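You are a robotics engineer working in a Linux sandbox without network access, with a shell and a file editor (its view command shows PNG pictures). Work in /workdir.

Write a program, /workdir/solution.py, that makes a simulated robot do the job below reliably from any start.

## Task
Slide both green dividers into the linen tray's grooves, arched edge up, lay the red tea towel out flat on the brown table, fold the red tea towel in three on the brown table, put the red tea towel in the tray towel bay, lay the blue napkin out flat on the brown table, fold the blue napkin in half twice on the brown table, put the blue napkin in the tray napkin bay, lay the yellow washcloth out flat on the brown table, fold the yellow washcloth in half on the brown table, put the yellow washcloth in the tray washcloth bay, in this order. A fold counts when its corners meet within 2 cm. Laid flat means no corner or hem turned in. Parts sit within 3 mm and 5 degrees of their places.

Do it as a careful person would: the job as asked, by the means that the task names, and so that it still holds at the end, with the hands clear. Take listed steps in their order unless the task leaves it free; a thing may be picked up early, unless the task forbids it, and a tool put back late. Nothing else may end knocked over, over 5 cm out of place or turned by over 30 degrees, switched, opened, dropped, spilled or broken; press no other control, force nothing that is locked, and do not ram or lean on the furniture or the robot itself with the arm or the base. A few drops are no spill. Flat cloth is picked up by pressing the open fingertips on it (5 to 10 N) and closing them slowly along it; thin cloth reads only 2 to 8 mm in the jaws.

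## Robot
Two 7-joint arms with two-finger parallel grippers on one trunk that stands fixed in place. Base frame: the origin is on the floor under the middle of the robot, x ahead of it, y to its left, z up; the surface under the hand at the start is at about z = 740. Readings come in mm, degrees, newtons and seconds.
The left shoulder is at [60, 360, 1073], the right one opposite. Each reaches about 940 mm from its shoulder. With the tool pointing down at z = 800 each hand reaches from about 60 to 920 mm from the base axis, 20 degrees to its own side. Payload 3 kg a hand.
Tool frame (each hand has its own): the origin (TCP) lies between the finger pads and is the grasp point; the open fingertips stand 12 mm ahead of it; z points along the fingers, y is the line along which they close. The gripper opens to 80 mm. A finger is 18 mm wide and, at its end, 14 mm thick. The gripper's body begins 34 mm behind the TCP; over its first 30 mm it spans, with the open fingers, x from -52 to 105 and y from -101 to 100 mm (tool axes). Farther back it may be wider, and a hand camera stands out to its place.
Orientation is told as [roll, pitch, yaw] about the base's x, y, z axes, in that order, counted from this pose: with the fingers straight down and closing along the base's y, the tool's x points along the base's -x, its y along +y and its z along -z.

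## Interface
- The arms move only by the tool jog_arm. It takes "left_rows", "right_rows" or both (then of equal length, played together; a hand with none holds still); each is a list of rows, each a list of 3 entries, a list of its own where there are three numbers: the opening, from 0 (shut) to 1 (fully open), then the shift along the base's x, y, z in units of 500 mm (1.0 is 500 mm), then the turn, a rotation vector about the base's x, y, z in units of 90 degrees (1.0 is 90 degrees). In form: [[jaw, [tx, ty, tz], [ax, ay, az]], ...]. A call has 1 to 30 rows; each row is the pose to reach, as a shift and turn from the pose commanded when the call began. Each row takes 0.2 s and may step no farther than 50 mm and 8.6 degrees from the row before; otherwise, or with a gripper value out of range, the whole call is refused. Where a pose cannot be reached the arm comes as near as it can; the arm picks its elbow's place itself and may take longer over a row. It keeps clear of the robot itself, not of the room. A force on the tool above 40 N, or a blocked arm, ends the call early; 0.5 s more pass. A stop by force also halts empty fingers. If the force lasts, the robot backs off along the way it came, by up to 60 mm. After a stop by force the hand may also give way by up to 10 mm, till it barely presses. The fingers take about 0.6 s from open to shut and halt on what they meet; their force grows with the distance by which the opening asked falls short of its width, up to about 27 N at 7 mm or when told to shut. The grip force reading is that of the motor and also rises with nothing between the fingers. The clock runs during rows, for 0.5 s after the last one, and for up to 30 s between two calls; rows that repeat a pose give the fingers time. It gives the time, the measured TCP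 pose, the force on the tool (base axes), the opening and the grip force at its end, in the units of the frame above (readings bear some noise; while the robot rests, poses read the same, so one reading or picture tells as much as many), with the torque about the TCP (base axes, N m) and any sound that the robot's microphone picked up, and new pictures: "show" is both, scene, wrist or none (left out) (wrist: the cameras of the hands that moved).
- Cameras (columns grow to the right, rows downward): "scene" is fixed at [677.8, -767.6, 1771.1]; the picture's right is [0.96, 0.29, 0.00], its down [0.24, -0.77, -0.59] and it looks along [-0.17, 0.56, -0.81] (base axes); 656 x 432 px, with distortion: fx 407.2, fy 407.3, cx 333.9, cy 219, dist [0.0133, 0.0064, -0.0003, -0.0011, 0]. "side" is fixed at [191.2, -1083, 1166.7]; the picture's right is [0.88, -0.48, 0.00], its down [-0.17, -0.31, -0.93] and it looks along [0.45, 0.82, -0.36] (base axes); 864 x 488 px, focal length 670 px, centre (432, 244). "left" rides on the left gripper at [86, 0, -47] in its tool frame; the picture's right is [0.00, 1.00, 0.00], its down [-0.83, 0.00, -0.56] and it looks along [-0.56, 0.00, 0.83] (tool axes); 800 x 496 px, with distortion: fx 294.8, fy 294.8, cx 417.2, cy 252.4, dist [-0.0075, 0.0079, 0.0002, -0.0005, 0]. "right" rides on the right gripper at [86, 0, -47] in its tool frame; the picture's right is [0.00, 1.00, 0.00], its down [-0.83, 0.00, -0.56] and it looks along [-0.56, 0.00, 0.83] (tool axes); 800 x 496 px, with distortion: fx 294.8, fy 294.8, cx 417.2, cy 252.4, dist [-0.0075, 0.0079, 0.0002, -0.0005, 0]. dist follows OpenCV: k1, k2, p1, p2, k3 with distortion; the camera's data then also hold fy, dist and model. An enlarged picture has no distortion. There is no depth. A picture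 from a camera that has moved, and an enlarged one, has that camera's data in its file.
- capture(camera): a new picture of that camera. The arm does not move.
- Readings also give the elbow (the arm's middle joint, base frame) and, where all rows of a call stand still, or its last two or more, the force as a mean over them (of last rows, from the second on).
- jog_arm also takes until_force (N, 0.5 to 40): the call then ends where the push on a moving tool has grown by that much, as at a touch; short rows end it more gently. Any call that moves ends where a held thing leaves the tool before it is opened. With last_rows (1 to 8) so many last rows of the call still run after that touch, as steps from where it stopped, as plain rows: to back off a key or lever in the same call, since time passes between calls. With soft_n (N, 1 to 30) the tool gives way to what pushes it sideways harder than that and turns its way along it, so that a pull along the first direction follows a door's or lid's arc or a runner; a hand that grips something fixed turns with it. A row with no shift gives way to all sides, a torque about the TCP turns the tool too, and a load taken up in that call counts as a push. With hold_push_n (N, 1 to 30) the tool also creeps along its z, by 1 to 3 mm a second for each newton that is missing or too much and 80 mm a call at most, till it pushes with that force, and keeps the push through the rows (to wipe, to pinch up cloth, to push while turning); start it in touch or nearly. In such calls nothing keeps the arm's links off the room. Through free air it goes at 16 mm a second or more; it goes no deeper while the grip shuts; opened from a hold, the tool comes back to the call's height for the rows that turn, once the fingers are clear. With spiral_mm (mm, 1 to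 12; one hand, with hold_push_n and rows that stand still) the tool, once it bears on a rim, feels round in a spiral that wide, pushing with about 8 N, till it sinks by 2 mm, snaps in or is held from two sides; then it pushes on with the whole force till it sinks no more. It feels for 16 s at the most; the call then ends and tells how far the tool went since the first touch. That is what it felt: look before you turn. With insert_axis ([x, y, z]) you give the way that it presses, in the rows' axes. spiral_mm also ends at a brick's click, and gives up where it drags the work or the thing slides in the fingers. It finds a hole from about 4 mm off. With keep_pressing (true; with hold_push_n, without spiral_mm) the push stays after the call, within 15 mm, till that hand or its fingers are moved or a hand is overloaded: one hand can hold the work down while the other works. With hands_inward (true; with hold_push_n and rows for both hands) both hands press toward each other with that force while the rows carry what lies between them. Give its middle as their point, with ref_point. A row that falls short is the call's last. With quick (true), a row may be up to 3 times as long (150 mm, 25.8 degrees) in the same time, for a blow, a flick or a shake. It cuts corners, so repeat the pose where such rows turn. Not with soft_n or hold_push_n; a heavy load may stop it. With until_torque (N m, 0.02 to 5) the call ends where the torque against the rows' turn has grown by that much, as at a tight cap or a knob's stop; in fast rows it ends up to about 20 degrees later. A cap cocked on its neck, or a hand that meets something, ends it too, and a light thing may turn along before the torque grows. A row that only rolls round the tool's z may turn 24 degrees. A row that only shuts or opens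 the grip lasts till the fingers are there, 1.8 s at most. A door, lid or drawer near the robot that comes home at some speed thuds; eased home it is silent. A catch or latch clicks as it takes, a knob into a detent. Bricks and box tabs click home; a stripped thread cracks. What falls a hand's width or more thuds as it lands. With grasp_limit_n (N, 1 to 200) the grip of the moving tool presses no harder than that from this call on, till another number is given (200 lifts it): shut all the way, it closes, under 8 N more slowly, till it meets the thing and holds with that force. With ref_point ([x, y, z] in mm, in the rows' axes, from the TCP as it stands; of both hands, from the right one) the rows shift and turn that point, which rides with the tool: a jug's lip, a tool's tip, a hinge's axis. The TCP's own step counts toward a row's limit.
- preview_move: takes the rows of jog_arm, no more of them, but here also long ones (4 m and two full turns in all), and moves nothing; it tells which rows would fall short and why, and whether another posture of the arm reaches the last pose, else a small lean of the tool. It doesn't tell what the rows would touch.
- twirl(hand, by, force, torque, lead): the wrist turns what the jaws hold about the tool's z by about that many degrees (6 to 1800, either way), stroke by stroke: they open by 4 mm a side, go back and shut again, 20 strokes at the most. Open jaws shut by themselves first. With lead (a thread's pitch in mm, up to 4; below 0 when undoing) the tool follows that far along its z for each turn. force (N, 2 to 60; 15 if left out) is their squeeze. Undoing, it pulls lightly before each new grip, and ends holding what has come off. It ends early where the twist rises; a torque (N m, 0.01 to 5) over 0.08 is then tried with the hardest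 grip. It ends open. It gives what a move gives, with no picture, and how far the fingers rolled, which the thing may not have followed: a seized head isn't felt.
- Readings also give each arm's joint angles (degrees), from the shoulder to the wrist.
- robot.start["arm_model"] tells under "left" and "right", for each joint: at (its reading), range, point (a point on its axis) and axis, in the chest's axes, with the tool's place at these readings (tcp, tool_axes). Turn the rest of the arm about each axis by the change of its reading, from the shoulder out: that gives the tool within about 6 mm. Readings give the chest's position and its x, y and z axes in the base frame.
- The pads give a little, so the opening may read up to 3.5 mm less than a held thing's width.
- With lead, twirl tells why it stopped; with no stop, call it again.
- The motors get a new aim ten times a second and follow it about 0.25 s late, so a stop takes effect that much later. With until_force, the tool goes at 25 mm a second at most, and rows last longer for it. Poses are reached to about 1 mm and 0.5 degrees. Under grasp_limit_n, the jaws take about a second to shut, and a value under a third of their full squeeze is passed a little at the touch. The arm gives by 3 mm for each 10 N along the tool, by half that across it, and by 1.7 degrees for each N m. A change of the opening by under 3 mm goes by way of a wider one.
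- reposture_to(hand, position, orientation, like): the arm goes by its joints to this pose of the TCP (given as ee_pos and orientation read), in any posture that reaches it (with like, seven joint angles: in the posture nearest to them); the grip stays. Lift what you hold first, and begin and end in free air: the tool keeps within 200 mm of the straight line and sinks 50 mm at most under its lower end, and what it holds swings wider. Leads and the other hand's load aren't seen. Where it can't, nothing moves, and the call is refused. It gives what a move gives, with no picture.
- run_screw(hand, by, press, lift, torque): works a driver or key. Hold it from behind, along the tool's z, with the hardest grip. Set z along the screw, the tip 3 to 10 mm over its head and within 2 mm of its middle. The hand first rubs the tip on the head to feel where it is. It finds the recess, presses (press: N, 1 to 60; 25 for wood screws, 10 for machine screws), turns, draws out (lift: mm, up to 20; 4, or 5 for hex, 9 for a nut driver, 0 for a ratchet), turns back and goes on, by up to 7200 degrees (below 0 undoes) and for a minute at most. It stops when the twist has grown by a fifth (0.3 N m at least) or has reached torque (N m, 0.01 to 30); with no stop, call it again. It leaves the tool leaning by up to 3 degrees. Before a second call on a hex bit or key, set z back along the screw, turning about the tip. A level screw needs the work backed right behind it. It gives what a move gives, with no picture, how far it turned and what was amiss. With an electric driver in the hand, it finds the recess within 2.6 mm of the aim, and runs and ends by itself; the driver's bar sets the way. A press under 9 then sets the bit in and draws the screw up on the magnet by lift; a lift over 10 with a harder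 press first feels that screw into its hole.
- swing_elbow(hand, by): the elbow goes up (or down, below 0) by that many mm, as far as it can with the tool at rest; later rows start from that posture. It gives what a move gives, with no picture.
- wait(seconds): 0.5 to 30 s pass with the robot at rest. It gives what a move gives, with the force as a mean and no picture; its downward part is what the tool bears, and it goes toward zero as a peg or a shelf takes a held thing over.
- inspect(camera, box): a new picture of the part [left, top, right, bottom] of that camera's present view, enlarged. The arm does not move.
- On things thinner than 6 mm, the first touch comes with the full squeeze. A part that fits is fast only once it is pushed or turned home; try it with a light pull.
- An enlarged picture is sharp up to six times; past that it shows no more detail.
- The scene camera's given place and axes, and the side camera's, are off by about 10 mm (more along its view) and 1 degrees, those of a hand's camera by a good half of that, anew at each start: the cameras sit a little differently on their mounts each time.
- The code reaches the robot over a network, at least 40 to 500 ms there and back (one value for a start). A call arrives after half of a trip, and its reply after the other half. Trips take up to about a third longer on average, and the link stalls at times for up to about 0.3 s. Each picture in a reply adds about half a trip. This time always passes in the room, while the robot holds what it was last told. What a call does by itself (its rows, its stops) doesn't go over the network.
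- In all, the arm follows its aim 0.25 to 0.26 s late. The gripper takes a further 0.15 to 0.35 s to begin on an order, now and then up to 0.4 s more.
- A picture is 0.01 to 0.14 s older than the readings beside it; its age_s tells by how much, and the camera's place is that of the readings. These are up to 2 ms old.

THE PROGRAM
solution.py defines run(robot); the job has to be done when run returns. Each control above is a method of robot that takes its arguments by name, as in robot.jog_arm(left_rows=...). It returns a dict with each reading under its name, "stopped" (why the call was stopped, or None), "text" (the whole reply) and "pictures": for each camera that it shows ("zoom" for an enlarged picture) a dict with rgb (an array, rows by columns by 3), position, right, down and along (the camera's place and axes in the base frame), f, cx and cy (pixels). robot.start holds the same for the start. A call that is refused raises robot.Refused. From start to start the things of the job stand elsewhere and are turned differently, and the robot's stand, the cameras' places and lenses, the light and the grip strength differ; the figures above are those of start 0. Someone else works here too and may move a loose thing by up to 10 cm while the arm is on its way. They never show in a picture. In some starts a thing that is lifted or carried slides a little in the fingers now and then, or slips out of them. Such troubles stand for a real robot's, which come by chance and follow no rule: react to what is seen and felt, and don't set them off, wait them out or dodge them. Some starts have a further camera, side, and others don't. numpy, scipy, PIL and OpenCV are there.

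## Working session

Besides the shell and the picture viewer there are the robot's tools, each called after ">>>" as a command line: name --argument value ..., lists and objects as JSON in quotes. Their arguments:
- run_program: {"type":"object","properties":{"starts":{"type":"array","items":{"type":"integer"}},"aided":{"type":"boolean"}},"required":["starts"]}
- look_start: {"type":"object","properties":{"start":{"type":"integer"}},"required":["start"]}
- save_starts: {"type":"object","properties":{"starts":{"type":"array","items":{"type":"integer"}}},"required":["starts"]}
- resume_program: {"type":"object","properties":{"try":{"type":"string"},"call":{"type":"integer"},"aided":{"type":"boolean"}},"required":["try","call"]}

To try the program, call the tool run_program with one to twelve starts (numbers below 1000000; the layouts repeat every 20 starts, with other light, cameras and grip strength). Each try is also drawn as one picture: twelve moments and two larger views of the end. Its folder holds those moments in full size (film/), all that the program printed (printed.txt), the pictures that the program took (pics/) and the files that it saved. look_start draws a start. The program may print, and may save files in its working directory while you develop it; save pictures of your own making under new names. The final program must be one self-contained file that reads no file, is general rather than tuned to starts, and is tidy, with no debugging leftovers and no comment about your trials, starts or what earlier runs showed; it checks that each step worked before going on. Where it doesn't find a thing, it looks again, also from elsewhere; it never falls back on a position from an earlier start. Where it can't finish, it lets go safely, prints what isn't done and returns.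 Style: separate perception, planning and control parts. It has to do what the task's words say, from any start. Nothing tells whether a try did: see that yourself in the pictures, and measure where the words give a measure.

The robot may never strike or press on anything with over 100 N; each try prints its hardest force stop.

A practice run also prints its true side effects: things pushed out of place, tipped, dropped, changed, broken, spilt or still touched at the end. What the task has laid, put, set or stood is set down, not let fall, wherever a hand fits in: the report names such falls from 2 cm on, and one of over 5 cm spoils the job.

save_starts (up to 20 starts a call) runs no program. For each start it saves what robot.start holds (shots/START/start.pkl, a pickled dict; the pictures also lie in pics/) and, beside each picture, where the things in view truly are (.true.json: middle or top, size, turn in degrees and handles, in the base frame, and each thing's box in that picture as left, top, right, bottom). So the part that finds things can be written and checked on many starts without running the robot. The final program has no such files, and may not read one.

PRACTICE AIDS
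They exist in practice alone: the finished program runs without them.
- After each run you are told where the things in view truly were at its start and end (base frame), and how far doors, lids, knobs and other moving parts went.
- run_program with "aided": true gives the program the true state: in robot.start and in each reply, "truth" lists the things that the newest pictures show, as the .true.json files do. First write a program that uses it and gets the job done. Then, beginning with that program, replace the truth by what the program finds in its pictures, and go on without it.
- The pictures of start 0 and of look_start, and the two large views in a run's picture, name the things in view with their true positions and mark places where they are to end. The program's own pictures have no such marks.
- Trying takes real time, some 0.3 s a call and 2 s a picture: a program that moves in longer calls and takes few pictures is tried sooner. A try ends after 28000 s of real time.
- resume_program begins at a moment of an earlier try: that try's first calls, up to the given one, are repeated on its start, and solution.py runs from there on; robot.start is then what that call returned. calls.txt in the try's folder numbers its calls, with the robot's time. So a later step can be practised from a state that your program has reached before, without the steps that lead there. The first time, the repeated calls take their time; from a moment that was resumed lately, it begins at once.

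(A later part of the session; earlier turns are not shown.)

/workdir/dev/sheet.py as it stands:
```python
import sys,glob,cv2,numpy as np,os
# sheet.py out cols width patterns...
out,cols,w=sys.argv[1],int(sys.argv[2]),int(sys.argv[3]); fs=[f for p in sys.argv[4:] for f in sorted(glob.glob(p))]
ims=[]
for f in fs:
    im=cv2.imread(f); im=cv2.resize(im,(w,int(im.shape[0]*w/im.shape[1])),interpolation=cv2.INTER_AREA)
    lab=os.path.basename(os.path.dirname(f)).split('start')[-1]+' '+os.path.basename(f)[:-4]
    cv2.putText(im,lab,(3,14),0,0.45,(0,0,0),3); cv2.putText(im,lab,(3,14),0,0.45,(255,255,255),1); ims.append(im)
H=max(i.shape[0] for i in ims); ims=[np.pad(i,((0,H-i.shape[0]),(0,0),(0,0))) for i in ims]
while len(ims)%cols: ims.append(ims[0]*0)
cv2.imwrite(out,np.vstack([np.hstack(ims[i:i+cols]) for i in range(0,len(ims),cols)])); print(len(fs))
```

```bash
cd /workdir; F=""; for s in 100 102 103 106 112 116; do for c in r b y; do F="$F $(ls runs/036_start$s/b[0-9]*$c.jpg | tail -1)"; done; done; python3 dev/sheet.py v/a.png 6 330 $F; grep -n "def fit_tray" -B45 -A42 src/c_rigid.py; ls runs/036_start118/pics | tail -20
```

```text
18
32-
33-    def bay(self, index):
34-        return self.place(((index - 1) * BAY_PITCH, 0))
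35-
36-
37-def tray_edges(ribs):
38-    """Spots on the rim's edges in the tray's frame, each with the way into the bright wood."""
39-    rows = []
40-    for side in (-1, 1):
41-        rows += [(a, side * TRAY_WIDTH / 2, 0, -side) for a in np.linspace(-280, 280, 41)]
42-        rows += [(side * TRAY_LENGTH / 2, b, -side, 0) for b in np.linspace(-145, 145, 21)]
43-    if ribs:
44-        for groove, flank, end in itertools.product((-1, 1), repeat=3):
45-            rows += [(groove * GROOVE_AT + flank * RIB_OUTSIDE, end * b, -flank, 0)
46-                     for b in np.linspace(140.5, 143, 4)]
47-    return np.array(rows).reshape(-1, 2, 2).transpose(1, 0, 2)
48-
49-
50-def woodiness(rgb):
51-    red, green, blue = np.moveaxis(rgb.astype(np.float32), -1, 0)
52-    return np.log(np.maximum(red + green - blue, 0) + 20)
53-
54-
55-def search_tray(view, rim_z):
56-    """The tray's rough pose, by sliding its rim over the whole view."""
57-    cell, margin = 3.0, 112
58-    plan = Plan(view, view.at, 260 + cell * margin, rim_z, cell)
59-    tone, valid = woodiness(plan.rgb), morph(plan.seen, cv2.MORPH_ERODE, 4)
60-    slope = [valid * np.clip(ndimage.gaussian_filter(tone, 1.3, order=order), -0.1, 0.1)
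61-             for order in ((1, 0), (0, 1))]
62-    spots, ways = tray_edges(ribs=False)
63-    count, best = len(tone) - 2 * margin, (-np.inf, None)
64-    for angle in np.arange(-90, 90, 1.5):
65-        frame = Tray((0, 0), angle)
66-        votes = np.zeros((count, count), np.float32)
67-        cells = np.round(frame.place(spots) / cell).astype(int) + margin
68-        for (i, j), way in zip(cells, frame.place(ways)):
69-            window = np.s_[i:i + count, j:j + count]
70-            votes += way[0] * slope[0][window] + way[1] * slope[1][window]
71-        if votes.max() > best[0]:
72-            i, j = np.unravel_index(votes.argmax(), votes.shape)
73-            best = (votes.max(), Tray(plan.xy[i + margin, j + margin], angle))
74-    return best[1]
75-
76-
77:def fit_tray(view, rim_z, tray):
78-    """The pose refined on the edges of rim and ribs, or None where they are not there."""
79-    for reach, ribs in ((9, False), (5, True), (2.5, True)):
80-        spots, ways = tray_edges(ribs)
81-        frame, steps = Tray((0, 0), tray.angle), np.arange(-reach - 1, reach + 1.1, 0.25)
82-        at, ways = tray.place(spots), frame.place(ways)
83-        rgb, seen = view.colours(lifted(at[:, None] + steps[:, None] * ways[:, None], rim_z))
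84-        slope = ndimage.gaussian_filter1d(woodiness(rgb), 2.5, axis=1, order=1)[:, 4:-4] * 4
85-        seen = seen.all(1)
86-        found = seen & (slope.max(1) > 0.05)
87-        if found.sum() < 20:
88-            return None
89-        offset = steps[4:-4][slope.argmax(1)][found]
90-        effect = np.column_stack([ways, cross2(at - tray.middle, ways) / 200])[found]
91-        change = least_squares(lambda c: np.r_[effect @ c - offset, 0.1 * c], np.zeros(3),
92-                               loss="cauchy", f_scale=reach / 3).x
93-        tray = Tray(tray.middle + change[:2], tray.angle + math.degrees(change[2] / 200))
94-    return tray if (abs(effect @ change - offset) < 1.8).sum() > 0.6 * seen.sum() else None
95-
96-
97-def orient_tray(view, floor_z, tray):
98-    """The same tray, headed toward the end bay with the longer label: WASHCLOTH."""
99-    grid = np.stack(np.meshgrid(np.arange(-60.0, 60), np.arange(-110.0, 110), indexing="ij"), -1)
100-    spread = []
101-    for side in (-1, 1):
102-        rgb, seen = view.colours(lifted(tray.place(grid + (side * BAY_PITCH, 0)), floor_z))
103-        tone = woodiness(rgb)
104-        ink = (ndimage.grey_closing(tone, (11, 11)) - tone > 0.2) & morph(seen, cv2.MORPH_ERODE, 6)
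105-        spread.append(np.quantile(abs(grid[ink][:, 1]), 0.8) if ink.sum() > 100 else 55)
106-    return tray if spread[1] >= spread[0] else Tray(tray.middle, tray.angle + 180)
107-
108-
109-def divider_corners():
110-    """The divider's corners about its middle: x through its thickness, y along it, z to the arch."""
111-    y, z = DIVIDER_LENGTH / 2, DIVIDER_HEIGHT / 2
112-    profile = ((y, -z), (y, z - ARCH_RISE), (y - ARCH_RUN, z))
113-    return np.array([(face * DIVIDER_THICK / 2, end * a, b)
114-                     for face in (-1, 1) for end in (-1, 1) for a, b in profile])
115-
116-
117-class GreenShapes:
118-    """The green regions of a view and their outlines."""
119-
020_zoom.json
020_zoom.png
024_zoom.json
024_zoom.png
043_zoom.json
043_zoom.png
047_zoom.json
047_zoom.png
051_zoom.json
051_zoom.png
054_right.json
054_right.png
058_zoom.json
058_zoom.png
062_right.json
062_right.png
066_zoom.json
066_zoom.png
069_right.json
069_right.png
```

View /workdir/v/a.png

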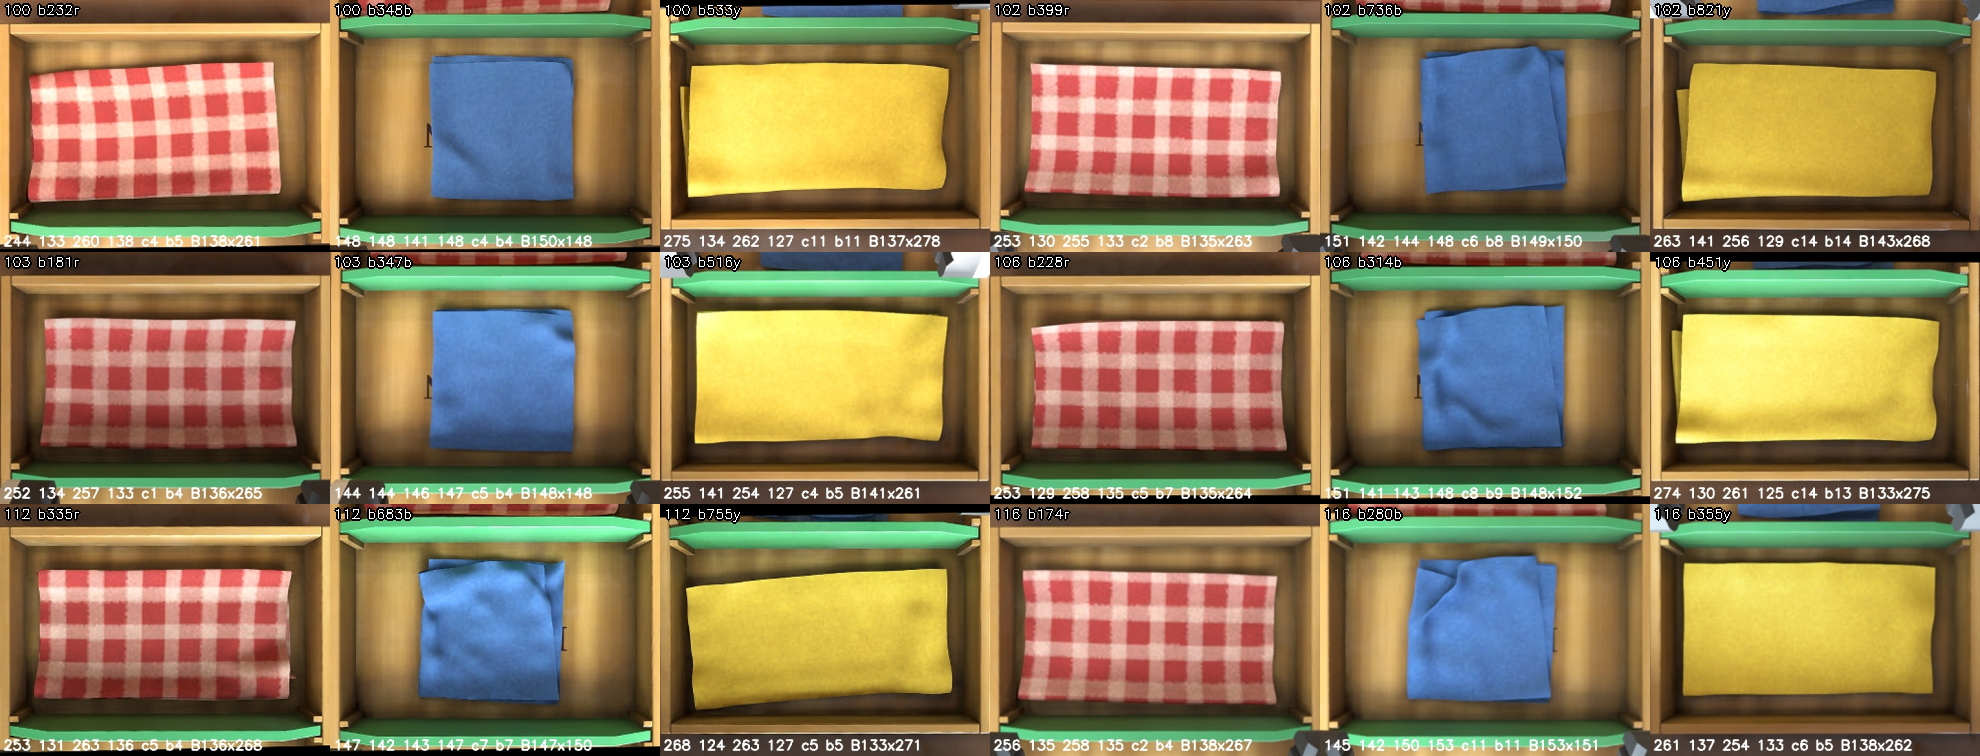

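```bash
cd /workdir; cmp <(cat src/*.py) solution.py && echo same; echo 102; python3 - <<'E'
import re
for s,wall in ((102,634),(113,681),(104,681),(109,630),(112,630),(111,632),(115,630),(100,631),(103,631),(106,631),(116,631)):
    L=open(f'runs/036_start{s}/log.txt').read().split('\n'); out=[]
    for l in L:
        m=re.search(r'l:\[([^\]]*)\]\[([^\]]*)\] F\[([^\]]*)\].*?J\[([^\]]*)\] E\[(-?\d+),(-?\d+),(-?\d+)\]',l)
        if m and (int(m[6])>wall-115 or float(m[1].split(',')[1])>wall-112) or 'STOP' in l and 'force' in l: out.append(l[:250])
    print('==',s,len(out)); print('\n'.join(out[:14 if s in(102,113) else 3]))
E
grep -n "def look_at_groove" -A22 src/i_dividers.py; grep -c . runs/036_start118/log.txt; grep TRAY runs/036_start118/log.txt | paste -sd' ' | sed 's/array//g; s/np.float64//g'; grep -c "TRAY None" runs/036*/log.txt
```

```text
same
102
== 102 13
[289] spread<open_out t=569.5 unti STOP in row 7 (right hand): the force on the tool changed by as much as was asked; the commanded  l:[399.2,370.2,1013.0][0.0,0.2,-26.8] F[ 0.  -3.1 -0.2] w2.5 g40.8 J[3,-34,-5,160,-3,54,-26] E[-47,372,1382] r:[399.5
[315] spread<open_out t=640.6 unti STOP in row 8 (right hand): the force on the tool changed by as much as was asked; the commanded  l:[399.8,418.8,1013.6][0.0,-0.1,-3.0] F[ 0.5 -3.7 -0.7] w2.6 g20.9 J[-8,-33,-2,159,-1,53,-12] E[-40,349,1382] r:[399.
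[330] spread<open_out t=680.3 unti STOP in row 3 (left hand): the force on the tool changed by as much as was asked; the commanded p l:[399.0,257.6,1180.9][0.0,0.3,-89.7] F[-0.9  0.6  0.5] w1.8 g13.9 J[21,-37,-3,137,-2,80,-71] E[-56,407,1375] r:[398.
[434] spread<open_out t=982.0 unti STOP in row 7 (left hand): the force on the tool changed by as much as was asked; the commanded p l:[399.2,301.9,1050.8][-0.2,-0.1,-142.7] F[ 0.2 -3.4 -0.7] w1.6 g20.9 J[-10,-37,18,155,12,62,-144] E[-66,311,1372] r:
[449] spread<open_out t=1026.8 unti STOP in row 3 (left hand): the force on the tool changed by as much as was asked; the commanded p l:[399.9,280.6,1049.9][0.1,-0.2,-89.0] F[ 0.2 -1.2 -0.7] w1.9 g19.3 J[11,-35,2,155,1,60,-77] E[-51,378,1382] r:[399.
[464] spread<open_out t=1079.6 unti STOP in row 3 (left hand): the force on the tool changed by as much as was asked; the commanded p l:[398.9,290.3,1049.8][-0.3,-0.5,-89.9] F[ 0.5 -1.8  0.9] w2.0 g25.9 J[20,-36,-8,155,-5,60,-74] E[-48,412,1377] r:[3
[587] spread<open_out t=1427.2 unti STOP in row 3 (left hand): the force on the tool changed by as much as was asked; the commanded p l:[400.3,293.1,1049.1][-0.4,0.0,-90.0] F[-1.3 -3.4  0.5] w2.1 g24.7 J[4,-35,7,155,5,60,-83] E[-57,358,1378] r:[400.0
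[602] carry<spread t=1474.7 STOP in row 2 (left hand): the arm was blocked; the commanded pose is now the measured one l:[400.3,292.0,1040.5][-0.2,0.7,-89.4] F[-0.1  0.2 -0.2] w0.4 g0.2 J[52,-43,-38,155,-28,65,-54] E[-3,526,1348] r:[399.8,17.1,1048.0
[603] let_go<carry t=1476.0  l:[399.9,291.8,1040.7][-0.1,0.6,-89.4] F[-0.7  0.9 -0.1] w34.3 g0.1 J[52,-43,-38,155,-28,65,-54] E[-3,526,1348] r:[399.3,16.8,1048.3][-0.1,0.4,89.9] F[ 0.7 -0.2 -0.1] w33.9 g0.1 J[30,-6,17,128,2,57,-43] E[90,-317,1393]
[604] let_go<carry t=1477.2  l:[399.9,292.3,1065.8][-0.1,0.7,-89.3] F[-0.7 -0.2  1. ] w34.3 g0.1 J[52,-45,-36,152,-27,69,-55] E[-12,529,1345] r:[399.1,17.4,1072.9][-0.1,0.3,89.9] F[-0.2 -0.1 -0.3] w33.9 g0.0 J[30,-7,17,126,2,61,-43] E[81,-321,1394]
[605] let_go<carry t=1478.5  l:[399.9,291.7,1166.2][-0.1,0.6,-89.4] F[-0.7  0.4  0. ] w56.3 g0.1 J[53,-46,-30,139,-22,84,-56] E[-15,532,1343] r:[400.0,15.7,1173.4][-0.1,0.3,89.9] F[ 0.4  1.  -0.9] w56.0 g0.0 J[30,-10,16,115,3,75,-44] E[66,-330,1397]
[643] spread<open_out t=1590.0 unti STOP in row 4 (left hand): the force on the tool changed by as much as was asked; the commanded p l:[399.0,271.7,1049.7][-0.3,0.3,-87.2] F[-0.2 -1.3 -0.4] w2.4 g10.5 J[13,-34,1,155,1,60,-73] E[-48,382,1379] r:[399.
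[769] spread<open_out t=1946.0 unti STOP in row 2 (left hand): the force on the tool changed by as much as was asked; the commanded p l:[400.0,254.2,1019.3][-0.3,0.3,-90.5] F[ 0.2 -4.3 -0.1] w5.1 g40.9 J[-10,-34,27,156,17,56,-87] E[-44,304,1377] r:[3
== 113 17
[113] spread<open_out t=250.9 unti STOP in row 8 (right hand): the force on the tool changed by as much as was asked; the commanded  l:[400.6,420.8,1013.8][-0.1,-0.1,-17.7] F[ 0.5 -2.  -0.6] w1.9 g23.3 J[-3,-33,-8,159,-5,53,-24] E[-40,366,1381] r:[40
[128] spread<open_out t=288.7 unti STOP in row 4 (left hand): the force on the tool changed by as much as was asked; the commanded p l:[398.9,441.1,1015.0][0.2,0.1,-90.0] F[-0.1 -3.   0.5] w1.9 g14.0 J[-14,-32,1,159,0,53,-104] E[-34,336,1387] r:[399.
[163] spread<open_out t=400.7 unti STOP in row 2 (left hand): the force on the tool changed by as much as was asked; the commanded p l:[400.6,305.9,1178.6][-0.4,-0.1,-88.7] F[ 0.1 -0.8  0.2] w2.7 g9.8 J[5,-39,3,139,2,80,-82] E[-76,368,1369] r:[398.7,
[299] spread<open_out t=807.6 unti STOP in row 7 (right hand): the force on the tool changed by as much as was asked; the commanded  l:[401.3,447.1,1012.9][0.0,-0.1,-158.1] F[-0.1 -2.  -0.8] w3.3 g22.7 J[0,-32,-15,158,-10,54,-165] E[-37,382,1385] r:[
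[323] press<shut_on t=879.1 hold inse STOP in row 10 (left hand): the force on the tool passed its limit at 40 N (the readings are from l:[384.6,343.3,754.8][0.5,-7.9,-169.1] F[-0.9  0.3  2. ] w21.8 g0.1 J[0,17,4,161,8,10,-174] E[228,354,1353] r:[438
[326] spread<open_out t=888.2 unti STOP in row 8 (right hand): the force on the tool changed by as much as was asked; the commanded  l:[400.8,465.7,1013.9][-0.4,0.0,-176.9] F[ 0.5 -3.  -1.1] w1.8 g23.0 J[0,-31,-17,157,-12,54,-185] E[-36,385,1385] r:[
[378] spread<open_out t=1039.4 unti STOP in row 4 (left hand): the force on the tool changed by as much as was asked; the commanded p l:[400.8,450.3,1014.0][-0.1,0.1,-142.1] F[-0.7 -3.5  0.3] w2.8 g8.8 J[6,-33,-21,158,-14,54,-146] E[-42,402,1380] r:[
[393] spread<open_out t=1086.7 unti STOP in row 4 (left hand): the force on the tool changed by as much as was asked; the commanded p l:[399.2,442.0,1013.0][-0.3,0.0,-89.9] F[-0.2 -3.4 -0.4] w2.8 g16.0 J[-28,-32,14,158,9,54,-111] E[-22,292,1384] r:[3
[413] spread<open_out t=1141.2 unti STOP in row 2 (left hand): the force on the tool changed by as much as was asked; the commanded p l:[399.7,296.1,1180.2][0.2,-0.3,-91.4] F[ 0.4 -2.1 -0.7] w2.6 g22.9 J[-32,-47,30,138,22,86,-104] E[-73,224,1341] r:[
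[514] spread<open_out t=1448.1 unti STOP in row 5 (right hand): the force on the tool changed by as much as was asked; the commanded  l:[397.5,448.6,1013.7][-0.2,0.1,-35.0] F[ 0.2 -3.5  0.5] w2.0 g14.6 J[-2,-32,-13,158,-9,54,-43] E[-40,375,1382] r:[3
[528] carry<spread t=1490.4  l:[400.9,268.6,1180.1][-0.1,0.3,-89.9] F[ 0.2  0.5 -0.7] w2.4 g22.8 J[-108,53,141,136,-30,90,-44] E[46,578,1313] r:[401.3,111.1,1177.5][-0.1,0.5,89.9] F[ 0.9  1.2 -0.1] w2.2 g17.6 J[36,4,19,98,-2,78,-35] E[124,-280,1381]
[529] spread<open_out t=1491.7 unti STOP in row 3 (left hand): the force on the tool changed by as much as was asked; the commanded p l:[400.6,272.7,1181.1][0.0,0.3,-89.9] F[-0.2 -1.5 -0.4] w2.4 g22.8 J[-108,54,141,136,-31,91,-44] E[45,581,1311] r:[4
[531] carry<spread t=1495.0 STOP in row 5 (left hand): the arm was blocked (forearm on something outside); the commanded pose l:[298.8,270.4,1176.7][0.0,0.1,-89.7] F[-0.7  0.   0.2] w2.4 g23.2 J[-120,64,156,148,-21,94,-42] E[-39,593,1279] r:[295.4,10
[532] carry<spread t=1497.0 STOP in row 2 (left hand): the arm was blocked; the commanded pose is now the measured one l:[300.3,272.2,1176.5][0.1,0.0,-89.7] F[ 0.2 -0.8 -0.7] w2.4 g23.1 J[-124,63,158,148,-20,93,-45] E[-50,585,1283] r:[297.1,105.0,117
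== 104 16
[106] spread<open_out t=239.5 unti STOP in row 8 (left hand): the force on the tool changed by as much as was asked; the commanded p l:[400.0,420.3,1011.6][0.1,0.0,-12.6] F[ 0.  -3.1 -0.3] w3.2 g27.2 J[-2,-33,-8,159,-6,53,-18] E[-40,369,1381] r:[399.
[183] spread<open_out t=467.0 unti STOP in row 4 (left hand): the force on the tool changed by as much as was asked; the commanded p l:[399.5,305.0,1179.7][0.1,0.1,-36.2] F[ 0.4 -1.6  0.2] w3.8 g5.3 J[4,-40,4,139,2,80,-29] E[-73,364,1371] r:[399.7,78
[275] press<shut_on t=733.2 hold inse STOP in row 6 (left hand): the force on the tool passed its limit at 40 N (the readings are from  l:[482.2,314.2,754.9][3.5,-0.3,-90.2] F[-0.8 -0.7  3. ] w36.9 g0.0 J[4,24,1,150,-7,2,-78] E[263,345,1330] r:[482.0
== 109 16
[105] spread<open_out t=240.8 unti STOP in row 6 (left hand): the force on the tool changed by as much as was asked; the commanded p l:[398.9,346.5,1012.5][-0.2,0.4,-11.4] F[ 0.  -3.9 -1. ] w3.3 g5.8 J[3,-33,0,160,0,54,-9] E[-46,365,1382] r:[399.1,-0
[120] spread<open_out t=282.6 unti STOP in row 3 (left hand): the force on the tool changed by as much as was asked; the commanded p l:[400.8,386.6,1013.5][-0.3,0.0,-89.4] F[ 0.2 -3.   0. ] w2.5 g16.2 J[-12,-33,8,159,5,54,-98] E[-40,329,1385] r:[398.
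[178] spread<open_out t=460.7 unti STOP in row 3 (left hand): the force on the tool changed by as much as was asked; the commanded p l:[399.9,250.2,1180.5][0.0,0.2,-90.7] F[ 0.4 -2.3 -0.5] w2.4 g42.3 J[5,-37,10,137,6,80,-79] E[-68,358,1377] r:[399.3,
== 112 18
[121] spread<open_out t=295.0 unti STOP in row 4 (right hand): the force on the tool changed by as much as was asked; the commanded  l:[399.5,363.6,1012.4][-0.2,-0.1,-87.6] F[-0.6 -1.1 -0.1] w2.0 g33.8 J[-2,-33,1,160,1,54,-89] E[-46,353,1381] r:[400.
[139] spread<open_out t=349.2 unti STOP in row 2 (left hand): the force on the tool changed by as much as was asked; the commanded p l:[401.0,215.3,1179.5][-0.3,-0.3,-88.5] F[ 0.3 -3.  -0.3] w3.1 g32.8 J[-11,-39,26,135,16,82,-82] E[-71,300,1364] r:[3
[263] spread<open_out t=748.0 unti STOP in row 7 (left hand): the force on the tool changed by as much as was asked; the commanded p l:[399.7,411.0,1013.2][0.0,0.0,-35.6] F[-0.6 -3.6 -0.6] w2.4 g33.0 J[-5,-33,-4,159,-3,54,-42] E[-42,358,1384] r:[400.
== 111 19
[105] spread<open_out t=242.5 unti STOP in row 7 (left hand): the force on the tool changed by as much as was asked; the commanded p l:[399.3,368.9,1013.2][-0.1,-0.2,-175.8] F[ 1.1 -3.6 -0.7] w3.2 g12.9 J[5,-34,-6,160,-5,54,-174] E[-46,378,1384] r:[3
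[172] spread<open_out t=441.2 unti STOP in row 2 (left hand): the force on the tool changed by as much as was asked; the commanded p l:[399.8,248.5,1179.7][0.3,0.2,-87.0] F[ 0.7 -2.6  0.3] w2.3 g34.7 J[19,-37,0,137,-1,79,-68] E[-59,400,1373] r:[398.8
[187] spread<open_out t=484.0 unti STOP in row 2 (left hand): the force on the tool changed by as much as was asked; the commanded p l:[400.8,251.8,1180.7][0.1,-0.4,-90.3] F[ 0.2 -3.1 -0.9] w2.3 g34.5 J[-10,-40,20,137,13,81,-86] E[-76,308,1364] r:[39
== 115 16
[124] spread<open_out t=298.1 unti STOP in row 3 (left hand): the force on the tool changed by as much as was asked; the commanded p l:[399.2,387.2,1012.6][-0.2,0.1,-89.0] F[-0.4 -3.1  0.6] w2.2 g9.4 J[-9,-33,5,160,3,54,-96] E[-41,337,1381] r:[399.3,
[266] spread<open_out t=726.7 unti STOP in row 8 (left hand): the force on the tool changed by as much as was asked; the commanded p l:[401.2,407.2,1013.4][-0.3,0.1,-6.5] F[-0.7 -2.8 -1.3] w1.9 g13.6 J[-3,-33,-6,159,-3,54,-12] E[-42,364,1384] r:[399.
[292] spread<open_out t=802.9 unti STOP in row 8 (left hand): the force on the tool changed by as much as was asked; the commanded p l:[399.9,410.5,1013.6][-0.3,0.0,-30.4] F[-0.8 -3.2  0.3] w2.8 g15.4 J[-8,-33,0,159,0,54,-39] E[-42,347,1382] r:[399.0
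== 100 11
[125] spread<open_out t=316.9 unti STOP in row 4 (right hand): the force on the tool changed by as much as was asked; the commanded  l:[399.9,234.9,1180.9][0.0,-0.3,-88.3] F[ 1.  -3.  -0.5] w2.2 g32.3 J[-12,-40,24,136,16,82,-84] E[-78,297,1364] r:[39
[141] spread<open_out t=367.9 unti STOP in row 4 (left hand): the force on the tool changed by as much as was asked; the commanded p l:[400.1,395.9,1013.5][0.1,-0.1,-90.7] F[ 0.1 -2.8  0.1] w2.5 g23.5 J[-1,-33,-5,160,-4,53,-94] E[-46,366,1380] r:[400
[156] spread<open_out t=423.6 unti STOP in row 2 (left hand): the force on the tool changed by as much as was asked; the commanded p l:[397.9,228.2,1181.8][-0.1,0.2,-90.7] F[ 0.3 -2.8 -0.9] w2.7 g14.7 J[6,-37,12,136,7,80,-76] E[-62,354,1374] r:[397.3
== 103 5
[110] spread<open_out t=262.2 unti STOP in row 8 (right hand): the force on the tool changed by as much as was asked; the commanded  l:[400.0,386.9,1012.7][-0.1,0.1,-10.0] F[ 0.5 -3.  -0.3] w2.5 g31.3 J[-2,-33,-2,160,-2,54,-13] E[-43,357,1382] r:[399
[125] spread<open_out t=307.1 unti STOP in row 3 (left hand): the force on the tool changed by as much as was asked; the commanded p l:[400.0,388.2,1014.0][0.0,0.3,-88.9] F[-0.9 -2.3 -0.5] w1.9 g15.5 J[-12,-34,8,160,5,54,-98] E[-43,326,1382] r:[398.7
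[240] spread<open_out t=661.3 unti STOP in row 4 (left hand): the force on the tool changed by as much as was asked; the commanded p l:[400.0,313.5,1050.9][0.0,0.5,-89.9] F[ 0.2 -2.2 -0.1] w2.0 g16.6 J[9,-36,-1,156,-2,60,-81] E[-54,381,1379] r:[398.8
== 106 7
[106] spread<open_out t=237.0 unti STOP in row 8 (left hand): the force on the tool changed by as much as was asked; the commanded p l:[398.1,356.8,1014.2][0.1,0.3,-17.4] F[ 0.8 -3.1 -0.3] w2.8 g8.8 J[4,-34,-4,160,-3,54,-15] E[-48,371,1382] r:[399.1,
[143] spread<open_out t=348.1 unti STOP in row 3 (left hand): the force on the tool changed by as much as was asked; the commanded p l:[398.8,258.5,1180.2][-0.1,0.4,-89.5] F[-0.3 -1.1  0.7] w2.3 g6.7 J[21,-37,-3,138,-2,80,-71] E[-55,410,1372] r:[399.
[158] spread<open_out t=391.7 unti STOP in row 3 (left hand): the force on the tool changed by as much as was asked; the commanded p l:[400.6,388.4,1012.4][0.2,0.0,-90.0] F[-0.1 -3.8 -0.2] w2.5 g22.8 J[9,-34,-15,160,-10,54,-87] E[-46,396,1380] r:[400
== 116 4
[104] spread<open_out t=226.3 unti STOP in row 7 (left hand): the force on the tool changed by as much as was asked; the commanded p l:[400.6,350.5,1013.5][0.2,0.2,-2.0] F[ 0.6 -2.5  0.2] w3.1 g14.4 J[3,-33,-2,160,-1,54,1] E[-46,367,1384] r:[398.8,-1
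[119] spread<open_out t=266.0 unti STOP in row 3 (left hand): the force on the tool changed by as much as was asked; the commanded p l:[398.9,388.0,1012.9][-0.1,0.0,-89.1] F[ 0.9 -4.2  0.9] w2.6 g9.3 J[-8,-34,3,160,2,54,-96] E[-45,343,1383] r:[398.2,
[198] spread<open_out t=500.0 unti STOP in row 4 (left hand): the force on the tool changed by as much as was asked; the commanded p l:[399.5,259.1,1050.7][0.0,0.2,-88.0] F[-0.4 -2.3 -0.2] w2.2 g22.9 J[22,-34,-5,154,-3,60,-69] E[-36,406,1380] r:[399.
46:    def look_at_groove(self, side, variant):
47-        """The dividers in or over a groove; None if something green there can't be made out."""
48-        view = self.scene.view_tray(lambda tray: tray.groove(side), self.HEIGHT, self.ZOOM)
49-        tray = self.scene.tray
50-        line = lifted(tray.place(np.stack(np.meshgrid(side * GROOVE_AT + np.arange(-6, 7, 3),
51-                                                      np.arange(-140, 141, 4)), -1)), self.rim_z)
52-        if GreenShapes(view).share(line.reshape(-1, 3)) < 0.02:
53-            return []
54-        found = self.measure(tray.groove(side), tray.angle + 90, view, variant)
55-        return [divider for divider in found if self.is_loose(divider)] or None
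56-
57-    def is_loose(self, divider):
58-        return not any(is_seated(divider, self.scene.tray, side, self.floor_z) for side in self.filled)
59-
60-    def loose_patches(self, view):
61-        tray = self.scene.tray
62-        return [(spot, angle) for spot, angle in GreenShapes(view).patches(self.rim_z)
63-                if size(spot - view.at[:2]) < 420
64-                and not any(size(spot - tray.groove(side)) < 20
65-                            and abs(toward(angle) @ tray.along) < 0.06 for side in self.filled)]
66-
67-    def find_loose(self):
68-        """The pose of a divider that is in no groove yet; a standing one if there is one."""
67
    TRAY (([ 625. , -480.9]), (0.29))     TRAY (([ 625.2, -481.5]), (0.18))     TRAY (([ 625. , -481.4]), (0.16))     TRAY None     TRAY (([ 625.2, -480.9]), (0.27))     TRAY None     TRAY (([ 625.2, -481. ]), (0.25))     TRAY None     TRAY (([ 625.4, -481.2]), (0.24))
runs/036_start100/log.txt:0
runs/036_start102/log.txt:0
runs/036_start103/log.txt:0
runs/036_start104/log.txt:0
runs/036_start106/log.txt:0
runs/036_start109/log.txt:0
runs/036_start111/log.txt:0
runs/036_start112/log.txt:0
runs/036_start113/log.txt:2
runs/036_start115/log.txt:0
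runs/036_start116/log.txt:0
runs/036_start118/log.txt:3
```

```bash
cd /workdir; R=runs/036_start; python3 dev/sheet.py v/a.png 5 390 ${R}118/pics/066_zoom.png ${R}118/pics/047_zoom.png ${R}104/b[0-9]*r.jpg $(ls ${R}109/b[0-9]*r.jpg | head -1) ${R}113/b[0-9]*r.jpg $(ls ${R}115/b[0-9]*r.jpg | head -1) $(ls ${R}100/b[0-9]*y.jpg | head -1) $(ls ${R}102/b[0-9]*b.jpg | head -1) $(ls ${R}112/b[0-9]*b.jpg | head -1) ${R}115/b[0-9]*b.jpg $(ls ${R}113/o*.jpg | tail -4); tail -42 ${R}113/log.txt | head -22 | sed 's/ J\[[^]]*\]//g; s/ E\[[^]]*\]//g' | cut -c1-260
```

```text
15
[523] fly<<genexpr> t=1471.0 hand posi orie like  l:[649.0,90.2,882.6][0.0,0.0,-162.7] F[-0.5  0.9 -0.1] w80.1 g0.0 r:[399.9,-380.2,1050.3][0.0,0.2,59.9] F[-0.6  0.1  0. ] w55.9 g0.1
[524] fly<<genexpr> t=1474.0 hand posi orie like  l:[648.9,90.4,882.6][0.0,0.0,-162.7] F[ 0.4 -0.4  0.7] w80.1 g0.1 r:[419.7,19.1,883.2][0.1,0.1,17.5] F[ 0.5 -0.1 -0.3] w55.9 g0.0
[525] preview_move can_move<can_spread
[526] shut_on<pinch t=1477.8  l:[612.9,59.5,764.7][0.2,-0.1,-162.7] F[ 0.  -0.1  0. ] w40.1 g0.1 r:[469.1,11.0,764.5][0.1,0.1,17.4] F[-0.2  0.8 -0.2] w40.0 g0.0
[527] press<shut_on t=1485.7 hold inse  l:[607.8,76.0,754.3][0.0,-0.1,-162.8] F[-1.1  1.5  9.1] w2.4 g23.6 r:[464.1,30.3,753.8][-0.1,-0.4,17.0] F[ 1.  -0.7  5.4] w2.2 g17.5
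   PINCH spread True [2.4, 2.2]
[528] carry<spread t=1490.4  l:[400.9,268.6,1180.1][-0.1,0.3,-89.9] F[ 0.2  0.5 -0.7] w2.4 g22.8 r:[401.3,111.1,1177.5][-0.1,0.5,89.9] F[ 0.9  1.2 -0.1] w2.2 g17.6
[529] spread<open_out t=1491.7 unti STOP in row 3 (left hand): the force on the tool changed by as much as was asked; the commanded p l:[400.6,272.7,1181.1][0.0,0.3,-89.9] F[-0.2 -1.5 -0.4] w2.4 g22.8 r:[400.3,104.5,1180.7][-0.3,0.0,89.9] F[-0.8  2.   0.8] w2.
[530] tuck_elbow<carry t=1493.3 hand by  l:[400.7,272.4,1181.0][0.0,0.2,-89.9] F[-0.5 -0.5  0. ] w2.4 g22.9 r:[400.1,104.5,1179.5][-0.2,0.0,89.9] F[-0.6  1.7 -0.3] w2.2 g17.6
[531] carry<spread t=1495.0 STOP in row 5 (left hand): the arm was blocked (forearm on something outside); the commanded pose l:[298.8,270.4,1176.7][0.0,0.1,-89.7] F[-0.7  0.   0.2] w2.4 g23.2 r:[295.4,104.9,1175.1][0.0,0.1,90.2] F[-1.2  0.   0.1] w2.2 g17.1
[532] carry<spread t=1497.0 STOP in row 2 (left hand): the arm was blocked; the commanded pose is now the measured one l:[300.3,272.2,1176.5][0.1,0.0,-89.7] F[ 0.2 -0.8 -0.7] w2.4 g23.1 r:[297.1,105.0,1174.6][-0.1,0.1,90.1] F[ 0.2  1.6 -0.2] w2.2 g17.6
[533] let_go<carry t=1499.0  l:[299.4,272.2,1176.7][0.1,0.0,-89.7] F[-0.1 -0.8  0.4] w34.7 g0.2 r:[296.5,105.4,1174.6][-0.1,0.1,90.1] F[-0.3  0.   0.4] w34.5 g0.1
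[534] let_go<carry t=1500.4  l:[300.3,272.7,1200.7][0.1,0.0,-89.7] F[ 0.1 -0.1 -0.4] w34.7 g0.0 r:[297.6,103.9,1199.4][-0.1,0.1,90.1] F[ 0.2 -0.3 -0.8] w34.5 g0.1
[535] let_go<carry t=1501.7  l:[299.1,272.8,1302.1][0.1,-0.1,-89.7] F[ 0.1 -0.2  0.1] w56.7 g0.0 r:[295.4,105.3,1299.5][-0.1,0.1,90.1] F[ 0.   1.1 -1. ] w56.1 g0.1
[536] tuck_elbow<fly t=1502.8 hand by  l:[299.4,272.4,1301.8][0.1,0.0,-89.7] F[0.1 0.6 0.4] w56.7 g0.0 r:[295.1,105.0,1299.2][-0.1,0.2,90.1] F[ 0.1 -0.4 -0.7] w56.1 g0.0 left hand out of reach, approached as far as the arm canrow 1
[537] fly<clear_for t=1505.6 hand posi orie like  l:[299.5,272.5,1301.8][0.1,0.0,-89.7] F[0.  0.4 0. ] w56.7 g0.0 r:[399.4,-380.3,1049.9][-0.1,-0.1,60.0] F[-0.2 -0.1  0.5] w56.1 g0.0
[538] tuck_elbow<fly t=1506.7 hand by  l:[299.5,272.5,1301.7][0.1,0.0,-89.7] F[ 0.   0.7 -0.2] w56.7 g0.1 r:[399.8,-379.8,1049.9][-0.1,-0.1,60.1] F[-0.4 -0.5 -0.5] w56.1 g0.1 left hand out of reach, approached as far as the arm canrow 1
[539] fly<view_of t=1512.2 hand posi orie like  l:[615.7,54.7,1163.0][0.1,24.1,-0.1] F[-0.1 -1.  -0.7] w56.7 g0.0 r:[399.7,-379.8,1049.9][-0.1,0.0,60.1] F[-0.4  0.3  0.4] w56.1 g0.1
[540] view_of<look t=1513.8  l:[615.8,54.8,1162.9][0.1,24.2,-0.1] F[-0.3  0.3  0. ] w80.1 g0.0
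[541] inspect view_of<look
[542] fly<view_of t=1516.2 hand posi orie like  l:[528.5,100.3,1162.6][-0.2,24.0,-0.2] F[0.  0.5 0.2] w80.1 g0.0 r:[400.0,-379.7,1049.9][0.0,-0.1,60.1] F[-0.3 -0.2  0.9] w56.1 g0.0
[543] view_of<look t=1517.3  l:[528.1,99.3,1162.6][-0.1,24.0,-0.2] F[ 0.1 -0.3  0.6] w80.1 g0.2
```

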